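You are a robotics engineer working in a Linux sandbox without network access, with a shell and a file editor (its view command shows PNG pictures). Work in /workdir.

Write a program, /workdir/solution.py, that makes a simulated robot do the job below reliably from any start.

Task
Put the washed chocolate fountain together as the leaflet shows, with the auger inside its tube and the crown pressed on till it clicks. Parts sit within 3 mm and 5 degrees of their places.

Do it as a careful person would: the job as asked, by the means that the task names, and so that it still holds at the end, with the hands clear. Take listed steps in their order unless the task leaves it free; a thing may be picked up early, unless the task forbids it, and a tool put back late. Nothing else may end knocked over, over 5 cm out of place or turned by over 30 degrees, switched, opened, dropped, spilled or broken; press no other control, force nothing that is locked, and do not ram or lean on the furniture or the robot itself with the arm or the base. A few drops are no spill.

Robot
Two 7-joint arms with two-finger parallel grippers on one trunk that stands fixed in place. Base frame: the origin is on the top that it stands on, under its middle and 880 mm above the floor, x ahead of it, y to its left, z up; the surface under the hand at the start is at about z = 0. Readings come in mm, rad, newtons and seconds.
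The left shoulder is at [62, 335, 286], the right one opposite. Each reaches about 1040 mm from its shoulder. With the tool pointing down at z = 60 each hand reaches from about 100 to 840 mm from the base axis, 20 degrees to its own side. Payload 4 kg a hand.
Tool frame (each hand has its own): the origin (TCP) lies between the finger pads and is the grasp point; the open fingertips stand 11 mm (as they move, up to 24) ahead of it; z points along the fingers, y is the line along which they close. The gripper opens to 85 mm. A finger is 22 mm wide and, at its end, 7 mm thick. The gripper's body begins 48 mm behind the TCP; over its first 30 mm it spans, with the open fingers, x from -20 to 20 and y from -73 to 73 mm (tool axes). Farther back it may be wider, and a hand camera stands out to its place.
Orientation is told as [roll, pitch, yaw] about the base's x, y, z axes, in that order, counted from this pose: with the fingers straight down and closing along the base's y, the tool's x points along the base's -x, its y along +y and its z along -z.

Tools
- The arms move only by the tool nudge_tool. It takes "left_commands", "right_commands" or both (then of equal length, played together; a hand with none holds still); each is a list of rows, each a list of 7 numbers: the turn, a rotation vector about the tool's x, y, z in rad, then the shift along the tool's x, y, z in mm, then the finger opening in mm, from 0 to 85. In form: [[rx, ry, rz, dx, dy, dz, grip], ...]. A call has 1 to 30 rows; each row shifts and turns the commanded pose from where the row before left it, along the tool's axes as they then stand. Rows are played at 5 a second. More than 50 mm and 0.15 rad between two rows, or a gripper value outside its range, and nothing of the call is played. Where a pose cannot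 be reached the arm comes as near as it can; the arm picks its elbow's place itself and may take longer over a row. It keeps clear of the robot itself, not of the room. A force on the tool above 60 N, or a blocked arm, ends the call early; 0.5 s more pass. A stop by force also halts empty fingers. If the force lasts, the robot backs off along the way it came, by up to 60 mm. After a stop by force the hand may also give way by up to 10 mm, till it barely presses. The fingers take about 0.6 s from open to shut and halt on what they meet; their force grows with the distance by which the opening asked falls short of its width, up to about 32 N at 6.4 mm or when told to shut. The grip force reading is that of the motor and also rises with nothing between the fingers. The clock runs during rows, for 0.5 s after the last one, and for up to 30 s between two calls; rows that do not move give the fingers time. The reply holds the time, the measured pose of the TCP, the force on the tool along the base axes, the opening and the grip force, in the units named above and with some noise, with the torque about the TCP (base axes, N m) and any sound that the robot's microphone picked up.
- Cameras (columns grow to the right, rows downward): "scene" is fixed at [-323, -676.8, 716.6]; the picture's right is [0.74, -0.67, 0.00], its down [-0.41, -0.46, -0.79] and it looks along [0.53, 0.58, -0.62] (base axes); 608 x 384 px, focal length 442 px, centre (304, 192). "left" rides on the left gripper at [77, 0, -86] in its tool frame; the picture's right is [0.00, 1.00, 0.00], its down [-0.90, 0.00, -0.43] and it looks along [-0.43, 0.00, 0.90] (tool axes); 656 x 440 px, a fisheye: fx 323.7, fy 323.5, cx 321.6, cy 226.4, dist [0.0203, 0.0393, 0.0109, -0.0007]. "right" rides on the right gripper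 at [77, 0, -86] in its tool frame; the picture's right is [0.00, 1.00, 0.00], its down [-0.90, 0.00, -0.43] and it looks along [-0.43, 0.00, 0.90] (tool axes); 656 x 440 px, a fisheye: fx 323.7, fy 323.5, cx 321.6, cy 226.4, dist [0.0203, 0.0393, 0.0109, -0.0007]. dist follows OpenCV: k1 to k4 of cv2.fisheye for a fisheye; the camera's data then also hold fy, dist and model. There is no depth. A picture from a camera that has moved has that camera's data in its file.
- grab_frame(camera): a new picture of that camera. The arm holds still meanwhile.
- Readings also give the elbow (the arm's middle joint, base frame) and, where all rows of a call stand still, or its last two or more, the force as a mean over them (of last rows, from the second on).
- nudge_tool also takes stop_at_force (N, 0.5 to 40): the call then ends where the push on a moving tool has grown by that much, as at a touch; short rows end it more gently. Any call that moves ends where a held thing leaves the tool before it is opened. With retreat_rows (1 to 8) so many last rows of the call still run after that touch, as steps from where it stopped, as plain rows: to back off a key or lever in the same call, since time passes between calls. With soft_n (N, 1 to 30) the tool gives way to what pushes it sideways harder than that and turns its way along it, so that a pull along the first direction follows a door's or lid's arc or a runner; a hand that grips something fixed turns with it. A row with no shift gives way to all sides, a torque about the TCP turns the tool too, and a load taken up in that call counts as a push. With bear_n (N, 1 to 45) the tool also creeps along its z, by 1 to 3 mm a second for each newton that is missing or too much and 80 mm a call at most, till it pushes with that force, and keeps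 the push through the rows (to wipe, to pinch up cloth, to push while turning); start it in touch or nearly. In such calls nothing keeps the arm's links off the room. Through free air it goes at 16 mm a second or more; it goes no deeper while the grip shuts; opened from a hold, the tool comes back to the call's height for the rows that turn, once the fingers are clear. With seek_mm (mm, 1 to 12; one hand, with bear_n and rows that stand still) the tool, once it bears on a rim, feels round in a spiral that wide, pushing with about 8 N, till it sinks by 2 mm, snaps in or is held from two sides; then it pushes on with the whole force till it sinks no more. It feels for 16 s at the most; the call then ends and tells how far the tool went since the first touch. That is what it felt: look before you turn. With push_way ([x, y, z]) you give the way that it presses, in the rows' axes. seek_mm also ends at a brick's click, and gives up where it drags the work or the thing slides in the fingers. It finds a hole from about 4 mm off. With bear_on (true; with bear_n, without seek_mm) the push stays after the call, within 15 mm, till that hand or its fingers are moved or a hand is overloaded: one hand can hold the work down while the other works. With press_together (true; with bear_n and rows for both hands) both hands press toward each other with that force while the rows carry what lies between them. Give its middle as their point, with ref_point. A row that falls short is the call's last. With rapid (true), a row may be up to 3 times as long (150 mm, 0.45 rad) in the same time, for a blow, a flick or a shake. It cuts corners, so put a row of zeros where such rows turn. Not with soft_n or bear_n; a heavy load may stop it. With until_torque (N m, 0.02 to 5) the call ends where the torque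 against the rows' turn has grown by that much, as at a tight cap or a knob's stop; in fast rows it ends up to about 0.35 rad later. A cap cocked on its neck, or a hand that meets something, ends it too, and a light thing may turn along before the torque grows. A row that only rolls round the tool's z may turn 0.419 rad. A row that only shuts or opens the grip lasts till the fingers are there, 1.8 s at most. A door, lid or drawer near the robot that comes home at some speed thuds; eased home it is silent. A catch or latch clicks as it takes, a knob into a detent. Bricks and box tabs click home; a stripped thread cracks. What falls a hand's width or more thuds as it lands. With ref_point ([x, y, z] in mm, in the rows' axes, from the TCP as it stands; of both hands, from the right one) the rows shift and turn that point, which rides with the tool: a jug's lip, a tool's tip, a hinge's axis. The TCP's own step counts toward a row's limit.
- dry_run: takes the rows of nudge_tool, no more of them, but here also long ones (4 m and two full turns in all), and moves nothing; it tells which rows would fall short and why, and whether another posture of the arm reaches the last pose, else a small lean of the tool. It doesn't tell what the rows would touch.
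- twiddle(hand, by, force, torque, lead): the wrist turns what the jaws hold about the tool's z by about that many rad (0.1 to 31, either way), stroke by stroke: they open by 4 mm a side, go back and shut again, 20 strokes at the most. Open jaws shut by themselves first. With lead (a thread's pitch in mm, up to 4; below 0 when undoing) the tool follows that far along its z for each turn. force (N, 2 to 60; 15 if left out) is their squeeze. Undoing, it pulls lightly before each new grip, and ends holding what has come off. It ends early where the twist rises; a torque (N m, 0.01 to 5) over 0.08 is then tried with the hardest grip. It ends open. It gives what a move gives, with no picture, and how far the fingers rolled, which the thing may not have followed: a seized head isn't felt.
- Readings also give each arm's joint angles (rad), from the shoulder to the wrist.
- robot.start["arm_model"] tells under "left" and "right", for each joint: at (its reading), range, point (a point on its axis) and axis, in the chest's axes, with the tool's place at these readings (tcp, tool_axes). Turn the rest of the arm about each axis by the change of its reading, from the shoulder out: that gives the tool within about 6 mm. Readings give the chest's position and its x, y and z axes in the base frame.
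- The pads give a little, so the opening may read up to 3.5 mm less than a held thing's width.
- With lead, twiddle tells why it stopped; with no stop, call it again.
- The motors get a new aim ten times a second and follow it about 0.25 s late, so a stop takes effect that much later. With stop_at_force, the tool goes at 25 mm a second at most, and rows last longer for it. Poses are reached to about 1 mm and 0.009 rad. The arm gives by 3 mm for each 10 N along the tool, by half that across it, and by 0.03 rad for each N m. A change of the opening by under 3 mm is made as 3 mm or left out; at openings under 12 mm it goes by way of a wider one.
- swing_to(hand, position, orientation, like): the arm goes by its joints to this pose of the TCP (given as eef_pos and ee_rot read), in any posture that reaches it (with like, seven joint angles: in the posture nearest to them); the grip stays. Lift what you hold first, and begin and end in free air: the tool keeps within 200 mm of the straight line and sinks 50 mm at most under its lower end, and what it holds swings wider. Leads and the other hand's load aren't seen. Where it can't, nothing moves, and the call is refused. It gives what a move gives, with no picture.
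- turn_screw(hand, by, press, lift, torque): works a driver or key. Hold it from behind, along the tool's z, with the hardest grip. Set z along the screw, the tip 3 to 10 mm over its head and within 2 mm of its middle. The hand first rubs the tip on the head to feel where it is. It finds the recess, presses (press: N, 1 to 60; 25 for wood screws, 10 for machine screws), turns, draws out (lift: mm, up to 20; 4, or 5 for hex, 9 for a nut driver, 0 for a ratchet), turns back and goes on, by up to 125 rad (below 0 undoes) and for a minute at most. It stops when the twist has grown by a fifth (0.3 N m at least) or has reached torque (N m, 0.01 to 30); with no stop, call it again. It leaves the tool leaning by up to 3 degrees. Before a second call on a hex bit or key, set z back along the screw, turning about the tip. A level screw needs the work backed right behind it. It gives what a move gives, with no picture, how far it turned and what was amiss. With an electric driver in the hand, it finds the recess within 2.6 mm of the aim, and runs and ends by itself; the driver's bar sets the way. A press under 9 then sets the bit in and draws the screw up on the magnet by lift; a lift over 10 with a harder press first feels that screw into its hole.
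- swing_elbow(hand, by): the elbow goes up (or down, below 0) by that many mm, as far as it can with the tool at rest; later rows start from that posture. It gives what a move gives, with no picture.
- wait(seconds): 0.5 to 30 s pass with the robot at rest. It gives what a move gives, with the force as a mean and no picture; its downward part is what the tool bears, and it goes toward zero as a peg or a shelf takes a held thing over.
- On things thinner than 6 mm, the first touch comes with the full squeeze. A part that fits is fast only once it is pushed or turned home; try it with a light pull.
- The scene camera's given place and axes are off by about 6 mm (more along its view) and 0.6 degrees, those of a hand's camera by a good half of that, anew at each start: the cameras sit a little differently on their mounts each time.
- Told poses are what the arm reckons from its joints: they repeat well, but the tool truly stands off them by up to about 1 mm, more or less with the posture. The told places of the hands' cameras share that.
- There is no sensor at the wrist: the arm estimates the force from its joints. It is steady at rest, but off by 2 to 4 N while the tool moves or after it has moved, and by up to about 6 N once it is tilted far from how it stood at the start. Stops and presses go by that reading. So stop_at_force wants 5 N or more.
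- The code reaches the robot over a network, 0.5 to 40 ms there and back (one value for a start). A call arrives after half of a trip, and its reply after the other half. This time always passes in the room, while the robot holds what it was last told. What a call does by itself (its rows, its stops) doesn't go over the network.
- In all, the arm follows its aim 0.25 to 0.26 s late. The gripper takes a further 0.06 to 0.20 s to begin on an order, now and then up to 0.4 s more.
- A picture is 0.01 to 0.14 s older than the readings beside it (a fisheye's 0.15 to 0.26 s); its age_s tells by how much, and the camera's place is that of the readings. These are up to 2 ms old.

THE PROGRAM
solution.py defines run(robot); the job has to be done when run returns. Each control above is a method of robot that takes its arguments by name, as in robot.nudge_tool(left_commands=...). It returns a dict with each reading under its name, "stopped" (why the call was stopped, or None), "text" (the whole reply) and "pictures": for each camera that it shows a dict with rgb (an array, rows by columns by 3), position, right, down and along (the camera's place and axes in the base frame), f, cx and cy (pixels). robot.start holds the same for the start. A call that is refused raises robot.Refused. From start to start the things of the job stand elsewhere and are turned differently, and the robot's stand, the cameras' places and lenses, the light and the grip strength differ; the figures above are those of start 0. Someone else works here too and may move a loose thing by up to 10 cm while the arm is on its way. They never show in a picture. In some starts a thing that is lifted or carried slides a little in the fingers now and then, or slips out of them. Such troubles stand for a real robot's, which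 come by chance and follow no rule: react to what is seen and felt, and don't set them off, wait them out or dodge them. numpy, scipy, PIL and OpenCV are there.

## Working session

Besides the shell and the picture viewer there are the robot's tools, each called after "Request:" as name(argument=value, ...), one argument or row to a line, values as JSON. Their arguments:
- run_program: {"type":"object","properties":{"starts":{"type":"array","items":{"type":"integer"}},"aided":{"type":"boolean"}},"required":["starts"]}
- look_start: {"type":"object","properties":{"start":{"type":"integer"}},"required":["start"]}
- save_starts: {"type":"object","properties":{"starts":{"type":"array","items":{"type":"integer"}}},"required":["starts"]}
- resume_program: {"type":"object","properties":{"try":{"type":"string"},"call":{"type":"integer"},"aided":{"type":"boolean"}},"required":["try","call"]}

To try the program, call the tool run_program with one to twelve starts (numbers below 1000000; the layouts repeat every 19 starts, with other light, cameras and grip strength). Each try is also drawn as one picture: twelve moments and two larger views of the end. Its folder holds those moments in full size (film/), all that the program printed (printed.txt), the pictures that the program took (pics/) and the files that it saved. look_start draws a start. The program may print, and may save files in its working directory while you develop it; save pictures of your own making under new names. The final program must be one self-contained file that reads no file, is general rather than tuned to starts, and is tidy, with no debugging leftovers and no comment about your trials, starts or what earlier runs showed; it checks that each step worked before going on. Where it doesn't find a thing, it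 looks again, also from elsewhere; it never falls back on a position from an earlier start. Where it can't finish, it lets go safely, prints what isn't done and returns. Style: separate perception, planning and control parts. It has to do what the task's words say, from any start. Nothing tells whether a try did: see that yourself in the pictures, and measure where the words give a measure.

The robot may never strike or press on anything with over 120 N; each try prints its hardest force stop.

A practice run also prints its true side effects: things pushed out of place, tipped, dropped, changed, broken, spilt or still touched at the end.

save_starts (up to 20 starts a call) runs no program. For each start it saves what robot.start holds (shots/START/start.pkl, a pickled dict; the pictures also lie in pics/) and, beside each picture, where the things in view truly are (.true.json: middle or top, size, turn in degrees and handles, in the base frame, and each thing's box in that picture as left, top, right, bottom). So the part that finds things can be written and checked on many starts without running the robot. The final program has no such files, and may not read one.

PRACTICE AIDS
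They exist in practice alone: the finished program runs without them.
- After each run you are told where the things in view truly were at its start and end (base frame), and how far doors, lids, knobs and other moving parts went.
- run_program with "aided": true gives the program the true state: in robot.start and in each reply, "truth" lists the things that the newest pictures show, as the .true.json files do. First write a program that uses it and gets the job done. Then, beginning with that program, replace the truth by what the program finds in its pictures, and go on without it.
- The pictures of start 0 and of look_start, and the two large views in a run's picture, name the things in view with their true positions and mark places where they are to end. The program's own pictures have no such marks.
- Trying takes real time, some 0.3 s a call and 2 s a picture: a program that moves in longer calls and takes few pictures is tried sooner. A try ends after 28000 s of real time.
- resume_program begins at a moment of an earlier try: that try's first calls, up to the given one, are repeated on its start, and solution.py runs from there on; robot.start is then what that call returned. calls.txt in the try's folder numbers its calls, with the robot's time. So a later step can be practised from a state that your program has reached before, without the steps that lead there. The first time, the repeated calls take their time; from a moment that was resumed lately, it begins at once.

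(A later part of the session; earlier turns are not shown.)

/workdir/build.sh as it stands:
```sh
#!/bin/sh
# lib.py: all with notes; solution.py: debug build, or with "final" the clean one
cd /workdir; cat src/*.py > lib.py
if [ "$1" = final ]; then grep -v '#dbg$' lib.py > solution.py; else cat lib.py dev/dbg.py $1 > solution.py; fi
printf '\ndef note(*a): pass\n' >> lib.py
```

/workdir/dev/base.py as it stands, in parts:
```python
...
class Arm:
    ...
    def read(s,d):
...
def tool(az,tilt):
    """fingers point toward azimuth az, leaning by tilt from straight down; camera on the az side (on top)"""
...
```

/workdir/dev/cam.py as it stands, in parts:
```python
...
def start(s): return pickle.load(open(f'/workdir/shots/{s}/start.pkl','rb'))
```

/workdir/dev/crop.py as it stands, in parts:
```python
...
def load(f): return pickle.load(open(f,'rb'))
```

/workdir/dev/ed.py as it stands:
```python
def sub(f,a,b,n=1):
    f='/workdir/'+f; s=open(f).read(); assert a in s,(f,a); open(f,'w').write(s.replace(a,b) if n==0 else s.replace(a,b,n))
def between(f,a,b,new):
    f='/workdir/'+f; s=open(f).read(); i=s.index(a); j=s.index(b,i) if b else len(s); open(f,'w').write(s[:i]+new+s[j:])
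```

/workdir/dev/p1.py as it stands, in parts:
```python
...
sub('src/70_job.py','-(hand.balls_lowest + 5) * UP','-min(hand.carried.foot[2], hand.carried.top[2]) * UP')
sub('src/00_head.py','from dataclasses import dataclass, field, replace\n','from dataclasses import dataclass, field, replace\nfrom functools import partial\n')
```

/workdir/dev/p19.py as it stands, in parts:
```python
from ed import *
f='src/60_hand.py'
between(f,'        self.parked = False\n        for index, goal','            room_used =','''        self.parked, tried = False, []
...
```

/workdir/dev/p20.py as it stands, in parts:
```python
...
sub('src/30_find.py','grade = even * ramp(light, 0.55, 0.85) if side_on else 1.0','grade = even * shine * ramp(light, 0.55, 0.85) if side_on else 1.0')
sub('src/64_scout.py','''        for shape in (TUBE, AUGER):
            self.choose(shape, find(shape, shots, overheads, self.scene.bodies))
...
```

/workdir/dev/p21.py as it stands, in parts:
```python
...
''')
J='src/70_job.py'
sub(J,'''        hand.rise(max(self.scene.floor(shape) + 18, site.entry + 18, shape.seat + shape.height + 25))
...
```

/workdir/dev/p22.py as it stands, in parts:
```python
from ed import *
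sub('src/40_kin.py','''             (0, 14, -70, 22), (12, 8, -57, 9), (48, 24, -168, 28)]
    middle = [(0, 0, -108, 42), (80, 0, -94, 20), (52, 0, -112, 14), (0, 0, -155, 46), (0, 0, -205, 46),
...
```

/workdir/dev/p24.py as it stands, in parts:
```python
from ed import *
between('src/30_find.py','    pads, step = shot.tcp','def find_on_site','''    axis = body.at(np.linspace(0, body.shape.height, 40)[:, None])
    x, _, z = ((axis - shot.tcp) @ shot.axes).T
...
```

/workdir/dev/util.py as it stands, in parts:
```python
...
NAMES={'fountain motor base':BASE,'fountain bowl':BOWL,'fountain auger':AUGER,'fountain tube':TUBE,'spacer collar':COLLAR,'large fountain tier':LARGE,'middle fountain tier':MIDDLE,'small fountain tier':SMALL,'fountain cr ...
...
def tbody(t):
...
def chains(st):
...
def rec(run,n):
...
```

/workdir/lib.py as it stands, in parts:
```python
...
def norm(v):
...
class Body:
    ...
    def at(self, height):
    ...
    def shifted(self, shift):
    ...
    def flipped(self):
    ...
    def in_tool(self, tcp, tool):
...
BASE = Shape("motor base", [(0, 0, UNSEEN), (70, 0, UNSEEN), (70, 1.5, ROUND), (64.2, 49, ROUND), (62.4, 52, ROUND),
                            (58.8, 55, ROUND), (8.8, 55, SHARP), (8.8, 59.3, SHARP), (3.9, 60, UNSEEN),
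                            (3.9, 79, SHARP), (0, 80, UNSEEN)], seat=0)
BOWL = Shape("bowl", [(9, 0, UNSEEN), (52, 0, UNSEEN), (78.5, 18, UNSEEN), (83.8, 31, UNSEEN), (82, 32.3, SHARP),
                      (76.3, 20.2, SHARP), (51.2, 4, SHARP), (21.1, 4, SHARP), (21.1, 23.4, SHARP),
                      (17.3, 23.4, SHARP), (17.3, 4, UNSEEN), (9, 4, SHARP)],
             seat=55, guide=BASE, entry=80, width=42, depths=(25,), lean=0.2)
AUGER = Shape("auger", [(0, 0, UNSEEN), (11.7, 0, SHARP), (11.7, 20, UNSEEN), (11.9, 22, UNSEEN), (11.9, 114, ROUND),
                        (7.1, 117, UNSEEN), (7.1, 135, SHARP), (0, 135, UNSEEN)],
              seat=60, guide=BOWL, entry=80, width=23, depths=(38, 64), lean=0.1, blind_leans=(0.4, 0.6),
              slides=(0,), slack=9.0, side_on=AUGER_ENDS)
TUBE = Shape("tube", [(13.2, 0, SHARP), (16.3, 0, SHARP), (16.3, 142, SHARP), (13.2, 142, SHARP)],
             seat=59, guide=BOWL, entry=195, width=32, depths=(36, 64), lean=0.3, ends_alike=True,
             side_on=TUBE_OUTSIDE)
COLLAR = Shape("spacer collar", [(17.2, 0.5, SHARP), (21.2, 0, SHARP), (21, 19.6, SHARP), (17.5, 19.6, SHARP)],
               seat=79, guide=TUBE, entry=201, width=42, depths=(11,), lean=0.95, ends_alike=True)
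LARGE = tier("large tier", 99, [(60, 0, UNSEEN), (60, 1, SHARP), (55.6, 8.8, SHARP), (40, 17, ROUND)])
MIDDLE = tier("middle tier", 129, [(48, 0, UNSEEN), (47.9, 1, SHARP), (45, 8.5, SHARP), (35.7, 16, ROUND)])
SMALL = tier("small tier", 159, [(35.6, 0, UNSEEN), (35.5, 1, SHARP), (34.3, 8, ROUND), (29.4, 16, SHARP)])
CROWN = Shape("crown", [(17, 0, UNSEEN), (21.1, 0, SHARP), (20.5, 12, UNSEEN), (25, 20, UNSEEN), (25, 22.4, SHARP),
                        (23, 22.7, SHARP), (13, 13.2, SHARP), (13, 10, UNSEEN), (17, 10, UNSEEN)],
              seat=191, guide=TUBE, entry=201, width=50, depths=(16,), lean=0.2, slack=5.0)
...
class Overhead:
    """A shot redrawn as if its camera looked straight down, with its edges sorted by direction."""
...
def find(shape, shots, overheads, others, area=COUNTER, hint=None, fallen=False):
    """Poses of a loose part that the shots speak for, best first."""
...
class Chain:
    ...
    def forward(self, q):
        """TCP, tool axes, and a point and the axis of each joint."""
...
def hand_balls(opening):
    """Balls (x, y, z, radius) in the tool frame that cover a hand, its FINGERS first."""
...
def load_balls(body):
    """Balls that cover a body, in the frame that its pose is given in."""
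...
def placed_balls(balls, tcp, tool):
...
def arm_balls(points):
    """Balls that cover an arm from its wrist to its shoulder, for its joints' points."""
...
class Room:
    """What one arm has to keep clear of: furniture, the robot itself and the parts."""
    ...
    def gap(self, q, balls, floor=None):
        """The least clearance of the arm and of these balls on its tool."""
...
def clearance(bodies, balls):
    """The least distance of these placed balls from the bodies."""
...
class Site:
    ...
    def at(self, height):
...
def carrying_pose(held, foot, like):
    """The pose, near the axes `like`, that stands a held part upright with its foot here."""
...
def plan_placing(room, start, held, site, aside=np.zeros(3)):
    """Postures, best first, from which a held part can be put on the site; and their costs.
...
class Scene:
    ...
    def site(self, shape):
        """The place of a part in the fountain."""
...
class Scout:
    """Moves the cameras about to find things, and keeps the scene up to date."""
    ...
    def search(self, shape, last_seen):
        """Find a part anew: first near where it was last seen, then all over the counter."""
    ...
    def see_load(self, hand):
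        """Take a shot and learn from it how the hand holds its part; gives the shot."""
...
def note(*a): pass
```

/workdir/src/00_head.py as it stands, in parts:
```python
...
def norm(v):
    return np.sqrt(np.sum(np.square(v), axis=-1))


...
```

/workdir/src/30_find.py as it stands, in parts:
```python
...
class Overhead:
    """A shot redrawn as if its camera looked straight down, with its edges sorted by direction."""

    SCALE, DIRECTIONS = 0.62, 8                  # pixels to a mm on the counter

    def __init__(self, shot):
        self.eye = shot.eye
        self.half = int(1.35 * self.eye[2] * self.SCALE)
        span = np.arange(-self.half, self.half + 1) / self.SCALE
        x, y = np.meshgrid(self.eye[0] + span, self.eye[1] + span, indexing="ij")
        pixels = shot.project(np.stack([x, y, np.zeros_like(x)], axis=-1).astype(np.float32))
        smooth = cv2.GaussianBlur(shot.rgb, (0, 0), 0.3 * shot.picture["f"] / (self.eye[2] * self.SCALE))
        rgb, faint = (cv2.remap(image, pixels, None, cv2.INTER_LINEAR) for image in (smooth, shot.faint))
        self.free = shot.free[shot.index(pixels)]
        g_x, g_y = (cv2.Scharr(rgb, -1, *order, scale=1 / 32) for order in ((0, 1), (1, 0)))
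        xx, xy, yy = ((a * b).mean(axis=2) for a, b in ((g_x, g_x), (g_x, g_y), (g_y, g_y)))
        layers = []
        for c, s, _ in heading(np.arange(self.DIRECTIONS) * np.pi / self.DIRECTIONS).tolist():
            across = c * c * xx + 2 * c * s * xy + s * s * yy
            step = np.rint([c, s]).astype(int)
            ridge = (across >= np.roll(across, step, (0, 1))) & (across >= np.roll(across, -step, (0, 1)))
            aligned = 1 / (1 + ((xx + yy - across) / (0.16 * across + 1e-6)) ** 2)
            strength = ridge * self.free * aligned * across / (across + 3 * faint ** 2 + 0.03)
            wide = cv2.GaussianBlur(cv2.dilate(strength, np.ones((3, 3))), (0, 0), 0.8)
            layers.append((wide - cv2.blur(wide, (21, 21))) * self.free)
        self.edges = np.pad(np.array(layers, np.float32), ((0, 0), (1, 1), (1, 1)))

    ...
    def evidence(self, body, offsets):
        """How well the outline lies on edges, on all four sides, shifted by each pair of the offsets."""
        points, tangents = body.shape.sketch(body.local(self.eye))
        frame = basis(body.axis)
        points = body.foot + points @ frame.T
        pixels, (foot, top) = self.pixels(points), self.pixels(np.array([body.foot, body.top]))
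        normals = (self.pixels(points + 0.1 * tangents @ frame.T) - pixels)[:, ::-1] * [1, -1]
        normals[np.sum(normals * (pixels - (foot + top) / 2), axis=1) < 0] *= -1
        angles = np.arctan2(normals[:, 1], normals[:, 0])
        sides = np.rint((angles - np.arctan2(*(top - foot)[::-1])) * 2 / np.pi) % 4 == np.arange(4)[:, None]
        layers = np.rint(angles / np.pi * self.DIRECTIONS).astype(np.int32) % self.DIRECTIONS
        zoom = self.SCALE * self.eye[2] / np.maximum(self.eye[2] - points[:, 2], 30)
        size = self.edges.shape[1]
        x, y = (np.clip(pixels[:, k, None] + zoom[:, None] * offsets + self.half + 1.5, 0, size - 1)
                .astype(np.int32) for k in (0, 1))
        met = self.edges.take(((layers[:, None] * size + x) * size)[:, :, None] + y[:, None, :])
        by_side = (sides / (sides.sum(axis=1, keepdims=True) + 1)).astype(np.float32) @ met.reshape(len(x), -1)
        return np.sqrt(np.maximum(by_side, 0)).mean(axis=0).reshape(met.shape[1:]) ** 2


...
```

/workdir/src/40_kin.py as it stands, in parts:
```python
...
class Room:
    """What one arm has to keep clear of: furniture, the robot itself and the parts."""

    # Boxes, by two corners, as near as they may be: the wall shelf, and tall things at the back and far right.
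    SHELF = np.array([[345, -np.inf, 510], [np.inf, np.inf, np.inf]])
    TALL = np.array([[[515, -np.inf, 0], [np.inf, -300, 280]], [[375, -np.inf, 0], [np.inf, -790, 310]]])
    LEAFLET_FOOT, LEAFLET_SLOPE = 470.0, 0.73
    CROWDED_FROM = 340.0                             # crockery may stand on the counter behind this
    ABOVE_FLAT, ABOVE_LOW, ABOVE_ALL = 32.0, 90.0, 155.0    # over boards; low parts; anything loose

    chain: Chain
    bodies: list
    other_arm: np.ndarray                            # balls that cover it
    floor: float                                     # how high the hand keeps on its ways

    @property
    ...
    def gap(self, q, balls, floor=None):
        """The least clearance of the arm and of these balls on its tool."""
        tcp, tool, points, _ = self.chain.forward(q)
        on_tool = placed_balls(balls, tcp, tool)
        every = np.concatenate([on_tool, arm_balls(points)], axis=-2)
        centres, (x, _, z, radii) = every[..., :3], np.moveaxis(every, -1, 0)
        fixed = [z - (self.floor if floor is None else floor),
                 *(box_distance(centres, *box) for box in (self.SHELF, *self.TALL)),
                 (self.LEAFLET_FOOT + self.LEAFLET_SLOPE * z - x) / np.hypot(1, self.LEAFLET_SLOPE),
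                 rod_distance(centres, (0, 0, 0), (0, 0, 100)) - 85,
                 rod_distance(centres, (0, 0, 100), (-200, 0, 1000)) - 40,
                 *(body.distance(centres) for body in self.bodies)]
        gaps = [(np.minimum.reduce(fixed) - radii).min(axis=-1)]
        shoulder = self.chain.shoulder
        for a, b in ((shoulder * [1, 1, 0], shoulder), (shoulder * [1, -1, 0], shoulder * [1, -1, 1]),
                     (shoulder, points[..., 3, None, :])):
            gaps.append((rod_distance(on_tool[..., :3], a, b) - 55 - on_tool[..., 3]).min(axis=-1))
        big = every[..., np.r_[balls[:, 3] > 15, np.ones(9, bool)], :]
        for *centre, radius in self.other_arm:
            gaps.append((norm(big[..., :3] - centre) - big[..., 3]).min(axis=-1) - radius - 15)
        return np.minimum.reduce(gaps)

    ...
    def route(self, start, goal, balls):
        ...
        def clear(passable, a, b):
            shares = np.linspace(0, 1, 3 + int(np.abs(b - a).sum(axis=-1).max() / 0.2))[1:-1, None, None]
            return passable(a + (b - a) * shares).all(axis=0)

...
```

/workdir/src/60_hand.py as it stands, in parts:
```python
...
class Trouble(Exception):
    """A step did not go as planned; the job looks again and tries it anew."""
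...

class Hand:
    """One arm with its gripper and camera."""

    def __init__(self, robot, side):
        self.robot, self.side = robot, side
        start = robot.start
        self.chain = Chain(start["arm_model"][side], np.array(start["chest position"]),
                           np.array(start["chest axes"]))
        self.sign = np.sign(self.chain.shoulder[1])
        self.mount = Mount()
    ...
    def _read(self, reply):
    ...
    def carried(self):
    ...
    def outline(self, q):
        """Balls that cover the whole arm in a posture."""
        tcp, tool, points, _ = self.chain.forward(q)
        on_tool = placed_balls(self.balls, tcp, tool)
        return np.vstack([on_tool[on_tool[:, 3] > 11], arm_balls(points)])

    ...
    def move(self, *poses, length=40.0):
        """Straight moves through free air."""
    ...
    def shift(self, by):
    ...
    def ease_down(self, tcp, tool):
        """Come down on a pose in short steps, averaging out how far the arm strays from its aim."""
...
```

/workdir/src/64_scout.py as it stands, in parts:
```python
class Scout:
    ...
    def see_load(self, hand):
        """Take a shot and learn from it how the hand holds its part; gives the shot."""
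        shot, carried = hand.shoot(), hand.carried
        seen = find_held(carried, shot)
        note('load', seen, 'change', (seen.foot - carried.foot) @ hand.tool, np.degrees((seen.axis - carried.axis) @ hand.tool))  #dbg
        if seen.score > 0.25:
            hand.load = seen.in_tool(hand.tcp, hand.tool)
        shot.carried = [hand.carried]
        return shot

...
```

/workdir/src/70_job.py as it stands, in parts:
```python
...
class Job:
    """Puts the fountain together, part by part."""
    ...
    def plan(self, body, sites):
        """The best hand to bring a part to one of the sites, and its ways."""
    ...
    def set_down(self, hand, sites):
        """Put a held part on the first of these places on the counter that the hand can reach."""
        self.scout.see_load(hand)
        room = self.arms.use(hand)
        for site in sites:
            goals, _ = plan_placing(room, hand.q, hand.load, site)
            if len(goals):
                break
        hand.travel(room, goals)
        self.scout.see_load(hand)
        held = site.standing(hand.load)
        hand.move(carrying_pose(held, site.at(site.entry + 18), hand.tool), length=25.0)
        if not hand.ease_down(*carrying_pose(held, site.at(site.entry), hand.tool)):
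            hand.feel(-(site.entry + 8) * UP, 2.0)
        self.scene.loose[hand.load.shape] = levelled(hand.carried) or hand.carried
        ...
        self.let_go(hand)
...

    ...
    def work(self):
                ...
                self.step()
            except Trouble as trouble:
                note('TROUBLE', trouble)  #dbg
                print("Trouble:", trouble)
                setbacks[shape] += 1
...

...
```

```bash
cd /workdir && export OMP_NUM_THREADS=1 && cat > dev/t17.py <<'EOF'
from util import *
s=rec('021_start29',31); C=chains(29)['right']
a=np.array([1.2,0.8,-0.3,1.2,-0.0,-0.0,-0.1]); b=s.q
room=Room(C,s.scene,np.zeros((0,4)),90.)
balls=np.vstack([hand_balls(42),load_balls(s.load)])
for f in np.linspace(0,1,21):
    q=a+(b-a)*f; tcp,tool=C.forward(q)[:2]; print(round(f,2),tcp,tool[:,2],round(float(room.gap(q,balls)),1),round(float(clearance(s.scene,placed_balls(load_balls(s.load),tcp,tool))),1))
print(rec('021_start29',30).q)
EOF
python3 dev/t17.py; grep -h "refused" runs/0{10,11,12,13,14,15,16,17,18,19,20,21}_*/log.txt | grep "swing trouble" | cut -c1-220 | tail -20
```

```text
0.0 [206.54 523.25 340.71] [ 0.06  0.92 -0.39] 83.3 319.9
0.05 [198.02 527.27 356.28] [ 0.07  0.94 -0.33] 81.1 338.7
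0.1 [193.92 529.17 370.61] [ 0.1   0.95 -0.29] 80.6 354.0
0.15 [193.91 528.78 383.08] [ 0.13  0.96 -0.25] 80.9 365.2
0.2 [197.55 525.92 393.15] [ 0.18  0.96 -0.21] 80.2 372.1
0.25 [204.28 520.41 400.42] [ 0.24  0.95 -0.19] 79.5 374.7
0.3 [213.44 512.06 404.56] [ 0.3   0.94 -0.17] 78.8 373.0
0.35 [224.34 500.69 405.41] [ 0.37  0.91 -0.17] 77.9 367.2
0.4 [236.23 486.16 402.92] [ 0.44  0.88 -0.18] 76.7 357.7
0.45 [248.33 468.35 397.19] [ 0.52  0.83 -0.19] 75.4 345.1
0.5 [259.89 447.21 388.44] [ 0.58  0.78 -0.22] 74.1 330.0
0.55 [270.18 422.72 377.03] [ 0.65  0.72 -0.26] 71.6 313.5
0.6 [278.5  394.96 363.39] [ 0.7   0.64 -0.3 ] 68.1 296.5
0.65 [284.25 364.07 348.1 ] [ 0.75  0.56 -0.35] 65.0 279.6
0.7 [286.91 330.26 331.76] [ 0.79  0.47 -0.4 ] 64.6 261.8
0.75 [286.06 293.82 315.06] [ 0.81  0.37 -0.45] 67.9 244.5
0.8 [281.4  255.15 298.7 ] [ 0.82  0.26 -0.51] 62.3 204.1
0.85 [272.76 214.66 283.39] [ 0.82  0.15 -0.55] 54.9 157.7
0.9 [260.09 172.88 269.82] [ 0.8   0.04 -0.6 ] 47.9 111.7
0.95 [243.48 130.36 258.64] [ 0.77 -0.08 -0.63] 41.0 69.1
1.0 [223.16  87.68 250.43] [ 0.73 -0.2  -0.66] 34.5 40.5
[ 1.35  0.97 -0.04  0.94  0.17  0.75 -0.05]
140   swing trouble the right arm refused a swing: it found no way there; nothing moved from [-0.7,-0.3,-0.5,2.4,2.2,-1.7,-1.2] to [0.7,-0.3,-0.8,2.1,0.4,0.9,-1.2]
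162   swing trouble the right arm refused a swing: it found no way there; nothing moved from [-1.2,-0.4,-1.6,2.1,-0.3,1.1,-1.9] to [0.2,0.2,-1.0,1.7,0.3,1.2,-1.7]
139   swing trouble the left arm refused a swing: it found no way there; nothing moved from [1.2,1.1,0.1,0.6,0.7,0.1,-0.7] to [1.1,1.1,0.2,0.7,1.3,-0.8,-1.1]
139   swing trouble the left arm refused a swing: it found no way there; nothing moved from [1.2,1.1,0.1,0.6,0.7,0.1,-0.7] to [1.2,1.1,0.6,0.8,1.0,-0.8,-1.1]
139   swing trouble the left arm refused a swing: it found no way there; nothing moved from [1.2,1.1,0.1,0.6,0.7,0.1,-0.7] to [0.7,1.3,-0.8,0.6,2.6,-0.9,-1.6]
648   swing trouble the right arm refused a move: it found no way there; nothing moved from [0.4,-0.5,-0.0,2.4,0.0,1.2,0.3] to [-0.6,-0.6,-0.5,2.4,-0.3,1.3,1.1]
648   swing trouble the right arm refused a move: it found no way there; nothing moved from [0.4,-0.5,-0.0,2.4,0.0,1.2,0.3] to [-0.1,-0.5,-0.3,2.4,-0.1,1.2,0.7]
696   swing trouble the right arm refused a move: it found no way there; nothing moved from [0.5,-0.5,0.0,2.4,0.0,1.2,0.3] to [-0.6,-0.6,-0.5,2.4,-0.3,1.3,1.1]
696   swing trouble the right arm refused a move: it found no way there; nothing moved from [0.5,-0.5,0.0,2.4,0.0,1.2,0.3] to [-0.1,-0.5,-0.3,2.4,-0.1,1.2,0.7]
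149   swing trouble the right arm refused a move: it found no way there; nothing moved from [0.8,-0.5,0.6,2.4,-0.7,0.7,1.8] to [0.8,-0.3,-1.0,2.4,-2.4,-1.0,1.2]
184   swing trouble the right arm refused a move: it found no way there; nothing moved from [0.7,-0.5,0.0,2.4,-1.4,0.2,1.4] to [0.6,-0.3,-1.1,2.4,-2.3,-0.8,1.3]
184   swing trouble the right arm refused a move: it found no way there; nothing moved from [0.7,-0.5,0.0,2.4,-1.4,0.2,1.4] to [1.9,-0.1,-0.0,2.4,-2.2,-1.2,0.9]
1753   swing trouble the right arm refused a move: it found no way there; nothing moved from [1.2,1.1,0.0,1.0,-1.0,0.8,1.5] to [1.3,0.7,-0.6,1.6,-2.1,-1.7,0.7]
290   swing trouble the right arm refused a move: it found no way there; nothing moved from [1.2,0.8,-0.3,1.2,-0.0,-0.0,-0.1] to [1.3,0.7,-0.6,1.6,-2.1,-1.7,0.7]
144   swing trouble the right arm refused a move: it found no way there; nothing moved from [0.7,-1.0,2.0,2.1,0.1,1.3,2.1] to [1.6,-0.6,1.2,2.4,-0.1,1.3,0.5]
179   swing trouble the left arm refused a move: it found no way there; nothing moved from [1.6,0.8,0.8,1.2,-1.3,0.8,1.1] to [1.7,0.7,0.2,1.2,-2.2,-1.2,1.3]
183   swing trouble the left arm refused a move: it found no way there; nothing moved from [1.6,0.8,0.8,1.2,-1.3,0.8,1.1] to [1.4,0.7,-0.3,1.4,-1.8,-1.3,1.2]grep: runs/010_*/log.txt: No such file or directory
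```

```bash
cd /workdir && export OMP_NUM_THREADS=1 && awk '$1<290' runs/021_start29/log.txt | grep "travel left" | tail -1; cat >> dev/t17.py <<'EOF'
import re
l=[x for x in open('runs/021_start29/log.txt') if 'travel left' in x and int(x.split()[0])<290][-1]
ql=np.array(eval(re.search(r' q (\[.*?\])',l).group(1))); CL=chains(29)['left']
tcp,tool,p,_=CL.forward(ql); O=np.vstack([placed_balls(hand_balls(47),tcp,tool),arm_balls(p)]); print(tcp)
q0=rec('021_start29',30).q
for q in [*np.linspace(q0,a,8),*np.linspace(a,b,12)]:
    tcp,tool=C.forward(q)[:2]; L=placed_balls(load_balls(s.load),tcp,tool)
    print(tcp,(norm(L[:,None,:3]-O[:,:3])-L[:,None,3]-O[:,3]).min().round(1))
EOF
python3 dev/t17.py | tail -21
```

```text
265   travel left #0 0.95 rad 9.7s tcp [215.8,609.3,290.5] q [0.9,-0.6,1.3,1.9,0.6,1.5,-2.3] qerr 0.42
[208.86 596.36 292.06]
[241.13 436.05 144.18] 191.2
[232.72 455.74 163.85] 159.7
[225.17 473.54 186.98] 126.6
[218.71 489.09 213.21] 92.5
[213.53 502.09 242.15] 58.1
[209.74 512.25 273.36] 26.6
[207.41 519.37 306.38] 9.0
[206.54 523.25 340.71] -4.7
[206.54 523.25 340.71] -4.7
[194.35 528.99 368.12] -17.9
[195.84 527.26 389.79] -4.9
[208.18 516.98 402.7 ] -1.4
[227.52 497.05 405.06] 19.7
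[249.42 466.57 396.52] 49.8
[269.31 425.09 378.16] 95.9
[282.97 372.79 352.4 ] 155.8
[286.91 310.69 322.65] 196.0
[278.72 240.61 292.98] 218.9
[257.36 165.19 267.6 ] 252.1
[223.16  87.68 250.43] 294.3
```

```bash
cd /workdir && export OMP_NUM_THREADS=1 && python3 dev/troute.py && cat > dev/p25.py <<'EOF'
from ed import *
between('src/40_kin.py',"        big = every[...","        return np.minimum.reduce(gaps)",'''        for *centre, radius in self.other_arm:
            gaps.append((norm(centres - centre) - radii).min(axis=-1) - radius - 15)
''')
sub('src/00_head.py','    return np.sqrt(np.sum(np.square(v), axis=-1))','    return np.sqrt(np.einsum("...i,...i", v, v))')
sub('src/60_hand.py','on_tool[on_tool[:, 3] > 11]','on_tool[on_tool[:, 3] > 10]')
sub('src/40_kin.py','''3 + int(np.abs(b - a).sum(axis=-1).max() / 0.2))''','''3 + int((np.abs(b - a) @ self.LEVERS).max() / 55))''')
sub('src/40_kin.py','''    CROWDED_FROM = 340.0''','''    LEVERS = np.array([550, 550, 450, 450, 300, 300, 100])  # about how far the hand moves for a rad of each joint
    CROWDED_FROM = 340.0''')
sub('src/30_find.py','''            layers.append((wide - cv2.blur(wide, (21, 21))) * self.free)
        self.edges = np.pad(np.array(layers, np.float32), ((0, 0), (1, 1), (1, 1)))''','''            layers.append(np.rint((wide - cv2.blur(wide, (21, 21))) * self.free * self.FULL).astype(np.int8))
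        self.edges = np.pad(layers, ((0, 0), (1, 1), (1, 1)))''')
sub('src/30_find.py','''    SCALE, DIRECTIONS = 0.62, 8                  # pixels to a mm on the counter
''','''    SCALE, DIRECTIONS = 0.62, 8                  # pixels to a mm on the counter
    FULL = 127                                   # the value of the clearest edge
''')
sub('src/30_find.py','''        return np.sqrt(np.maximum(by_side, 0)).mean(axis=0).reshape(met.shape[1:]) ** 2''','''        return np.sqrt(np.maximum(by_side, 0)).mean(axis=0).reshape(met.shape[1:]) ** 2 / self.FULL''')
sub('src/70_job.py','''        for site in sites:
            goals, _ = plan_placing(room, hand.q, hand.load, site)''','''        for site in [*sites, replace(sites[0], lying=True)]:
            goals, _ = plan_placing(room, hand.q, hand.load, site)''')
sub('src/64_scout.py','''            hand.load = seen.in_tool(hand.tcp, hand.tool)
''','''            overturned = seen.shape is COLLAR and seen.axis @ hand.tool[:, 2] > 0.3
            hand.load = (seen.flipped() if overturned else seen).in_tool(hand.tcp, hand.tool)
''')
EOF
cd dev && python3 p25.py && cd .. && ./build.sh && python3 dev/troute.py; cat dev/t4.py | head -30; grep -n "norm(" src/*.py | grep -v "def norm" | wc -l
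```

```text
fail [91 92] hops [ 2 48 41 47 15  6  1] stretch 1.1503561613456068 time 0.2305362269282341 4.05743408203125
fail [91 92] hops [ 2 48 42 48 13  7] stretch 1.1498865108617697 time 0.24436641186475755 4.650698900222778
from strips import *
from tdet import INV
C=load(f'v/cands_{sys.argv[1]}.pkl'); tags={}
for c in C: tags.setdefault(c['tag'],c)
for tag,c in list(tags.items())[::int(sys.argv[2])]:
    S=shots_for(c); O=[Overhead(s) for s in S]; kn=known(c); line=f"{tag[0]} {tag[1][0]}:"; t0=time.time()
    T={x['name']:x for n in tag[1] for x in load(sorted(glob.glob(f'runs/{tag[0]}/shot*.pkl'))[n-1])['truth']}
    for sh in (TUBE,AUGER):
        r=find(sh,S,O,kn); t=T.get(INV[sh]); e=[norm(b.middle-t['centre']) if t else 99 for b in r]
        line+=f" {sh.name}{'*' if t and t['tilt']>30 else ''} "+' '.join(f"{'**' if d<12 else ''}{b.score:.2f}"+(f"(e{d:.0f})" if 3<d<40 else '') for b,d in zip(r[:3],e))+' |'
        if r and r[0].score>.33: kn=kn+[r[0]]
    print(line,f'{time.time()-t0:.0f}s',flush=True)
42/workdir/dev/troute.py:14: RuntimeWarning: invalid value encountered in scalar divide
  return (len(w),norm(np.diff([a]+w,axis=0)).sum()/norm(g-a),time.time()-t) if w else (0,np.nan,time.time()-t)
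/workdir/dev/troute.py:14: RuntimeWarning: invalid value encountered in scalar divide
  return (len(w),norm(np.diff([a]+w,axis=0)).sum()/norm(g-a),time.time()-t) if w else (0,np.nan,time.time()-t)
```

```bash
cd /workdir && export OMP_NUM_THREADS=1 && ls v/cands_* && cat > dev/t18.py <<'EOF'
from util import *
import resource
rss=lambda: resource.getrusage(resource.RUSAGE_SELF).ru_maxrss//1024
run=sys.argv[1]; print('base',rss())
S=[rec(run,n) for n in range(1,11)]; print('shots',rss()); t=time.time()
O=[Overhead(s) for s in S]; print('over',rss(),time.time()-t)
T={x['name']:x for s in S for x in s.rec['truth']}; INV={v:k for k,v in NAMES.items()}
kn=[tbody(T[INV[BASE]])]
for sh in (BOWL,LARGE,MIDDLE,SMALL,CROWN,COLLAR,TUBE,AUGER):
    t=time.time(); r=find(sh,S,O,kn); print(sh.name,[(round(b.score,2),round(norm(b.middle-T[INV[sh]]['centre']),1)) for b in r[:3]],rss(),round(time.time()-t,1)); kn+=r[:1]
EOF
python3 dev/t18.py 021_start29 & python3 dev/t18.py 021_start35 > /tmp/o2; wait; cat /tmp/o2
```

```text
v/cands_0.pkl
v/cands_1.pkl
base 88
shots 222
over 301 0.7388958930969238
bowl [(np.float64(0.41), np.float64(10.2)), (np.float64(0.17), np.float64(407.3)), (np.float64(0.13), np.float64(566.1))] 303 5.6
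large tier [(np.float64(0.46), np.float64(5.9)), (np.float64(0.21), np.float64(154.9)), (np.float64(0.17), np.float64(127.0))] 303 4.6
middle tier [(np.float64(0.5), np.float64(5.4)), (np.float64(0.17), np.float64(152.9)), (np.float64(0.14), np.float64(652.6))] 303 5.0
small tier [(np.float64(0.47), np.float64(6.4)), (np.float64(0.24), np.float64(118.9)), (np.float64(0.1), np.float64(743.6))] 303 4.8
crown [(np.float64(0.43), np.float64(6.0)), (np.float64(0.23), np.float64(278.0)), (np.float64(0.14), np.float64(623.1))] 303 4.6
spacer collar [(np.float64(0.5), np.float64(6.9)), (np.float64(0.38), np.float64(617.9)), (np.float64(0.11), np.float64(140.5))] 303 3.9
tube [(np.float64(0.45), np.float64(9.2)), (np.float64(0.35), np.float64(1027.4)), (np.float64(0.24), np.float64(962.8))] 303 15.8
auger [(np.float64(0.28), np.float64(5.0)), (np.float64(0.15), np.float64(1025.6)), (np.float64(0.12), np.float64(111.1))] 303 19.7
base 88
shots 222
over 300 0.6928675174713135
bowl [(np.float64(0.35), np.float64(3.2)), (np.float64(0.16), np.float64(420.7)), (np.float64(0.11), np.float64(571.2))] 301 5.5
large tier [(np.float64(0.48), np.float64(9.3)), (np.float64(0.17), np.float64(151.0)), (np.float64(0.12), np.float64(139.0))] 301 4.3
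middle tier [(np.float64(0.46), np.float64(9.3)), (np.float64(0.18), np.float64(165.4)), (np.float64(0.15), np.float64(115.9))] 301 5.0
small tier [(np.float64(0.44), np.float64(9.3)), (np.float64(0.21), np.float64(110.0)), (np.float64(0.15), np.float64(118.3))] 301 4.9
crown [(np.float64(0.4), np.float64(9.5)), (np.float64(0.19), np.float64(234.4)), (np.float64(0.1), np.float64(673.4))] 301 4.7
spacer collar [(np.float64(0.46), np.float64(9.8)), (np.float64(0.21), np.float64(914.8)), (np.float64(0.19), np.float64(237.0))] 301 5.9
tube [(np.float64(0.47), np.float64(12.9)), (np.float64(0.25), np.float64(1169.6)), (np.float64(0.16), np.float64(1111.9))] 301 16.2
auger [(np.float64(0.4), np.float64(2.1)), (np.float64(0.15), np.float64(141.9)), (np.float64(0.11), np.float64(249.7))] 301 19.7
```

```bash
cd /workdir && cat > dev/p26.py <<'EOF'
from ed import *
sub('src/60_hand.py','''class Hand:
''','''TROUBLES = (Trouble, ValueError, LookupError)    # the last two: pictures or plans that gave nothing to work on


class Hand:
''')
sub('src/70_job.py','''            except Trouble as trouble:
                note('TROUBLE', trouble)  #dbg
''','''            except TROUBLES as trouble:
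                note('TROUBLE', trouble if isinstance(trouble, Trouble) else 'CRASH ' + traceback.format_exc()[-900:])  #dbg
''')
sub('src/70_job.py','''            except Trouble as trouble:
                print("Trouble:", trouble)
        undone''','''            except TROUBLES as trouble:
                print("Trouble:", trouble)
        undone''')
EOF
cd dev && python3 p26.py && cd .. && cat > dev/fakes.py <<'EOF'

# dev only: made troubles, by start number
import os, re
_ST=int((re.findall(r'start(\d+)',os.getcwd()) or [-1])[-1]); note('cwd',os.getcwd(),_ST)
exec(open('/workdir/dev/plan.py').read())
_M=dict(_PLAN.get(_ST,{})); Job.MOST_STEPS=14
_press=Hand.press
def _fpress(self,force):
    if _M.pop('weak',0): note('FAKE no press'); return
    _press(self,force)
Hand.press=_fpress
_lower0=Job.lower
def _flower(self,hand,site):
    if _M.get('weak') and hand.load.shape is CROWN:
        hand.move(carrying_pose(hand.load, site.at(site.entry + 14), hand.tool), length=25.0); self.scout.see_load(hand)
        hand.ease_down(*carrying_pose(hand.load, site.at(site.entry - 2), hand.tool)); return
    _lower0(self,hand,site)
Job.lower=_flower
_carry=Job.carry
def _fcarry(self,hand):
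    sh=hand.load.shape
    d=_M.get('shift',{}).pop(sh,None)
    if d: note('FAKE shift',d); self.scene.stack[:]=[b.shifted(np.array(d,float)) for b in self.scene.stack]
    _carry(self,hand)
    d=_M.get('drop',{}).pop(sh,None)
    if d:
        hand.shift(np.array(d,float)); note('DROP',sh.name,'from',hand.carried.middle)
        for w in (sh.width+20.,0.): hand._read(hand.robot.nudge_tool(**{hand.side+'_commands':[[0.]*6+[min(w,85.)]]*3}))
        raise Trouble(f"the {sh.name} slipped (made)")
Job.carry=_fcarry
_catch=Scout.catch_up
def _fcatch(self):
    _catch(self)
    if _M.pop('flip',0): self.scene.loose[TUBE]=self.scene.loose[TUBE].flipped(); note('FAKE flip')
Scout.catch_up=_fcatch
EOF
cat > dev/plan.py <<'EOF'
_PLAN={28:dict(weak=1), 34:dict(shift={BOWL:(30,-50,0),COLLAR:(-45,40,0),MIDDLE:(20,70,0)}), 36:dict(drop={COLLAR:(-30,40,0)}), 38:dict(flip=1),
 39:dict(drop={LARGE:(-20,60,0)}), 40:dict(drop={CROWN:(-30,-50,0)}), 41:dict(drop={SMALL:(-40,40,0)})}
EOF
./build.sh dev/fakes.py && python3 dev/undef.py | head; cd /tmp && python3 -c "
import sys; sys.path.insert(0,'/workdir'); import solution; print(solution._ST)"; rm -f /tmp/log.txt
```

```text
undefined {'_PLAN'}
unused ['sc']
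long [2201, 2215, 2224, 2231, 2249, 2255]
-1
```

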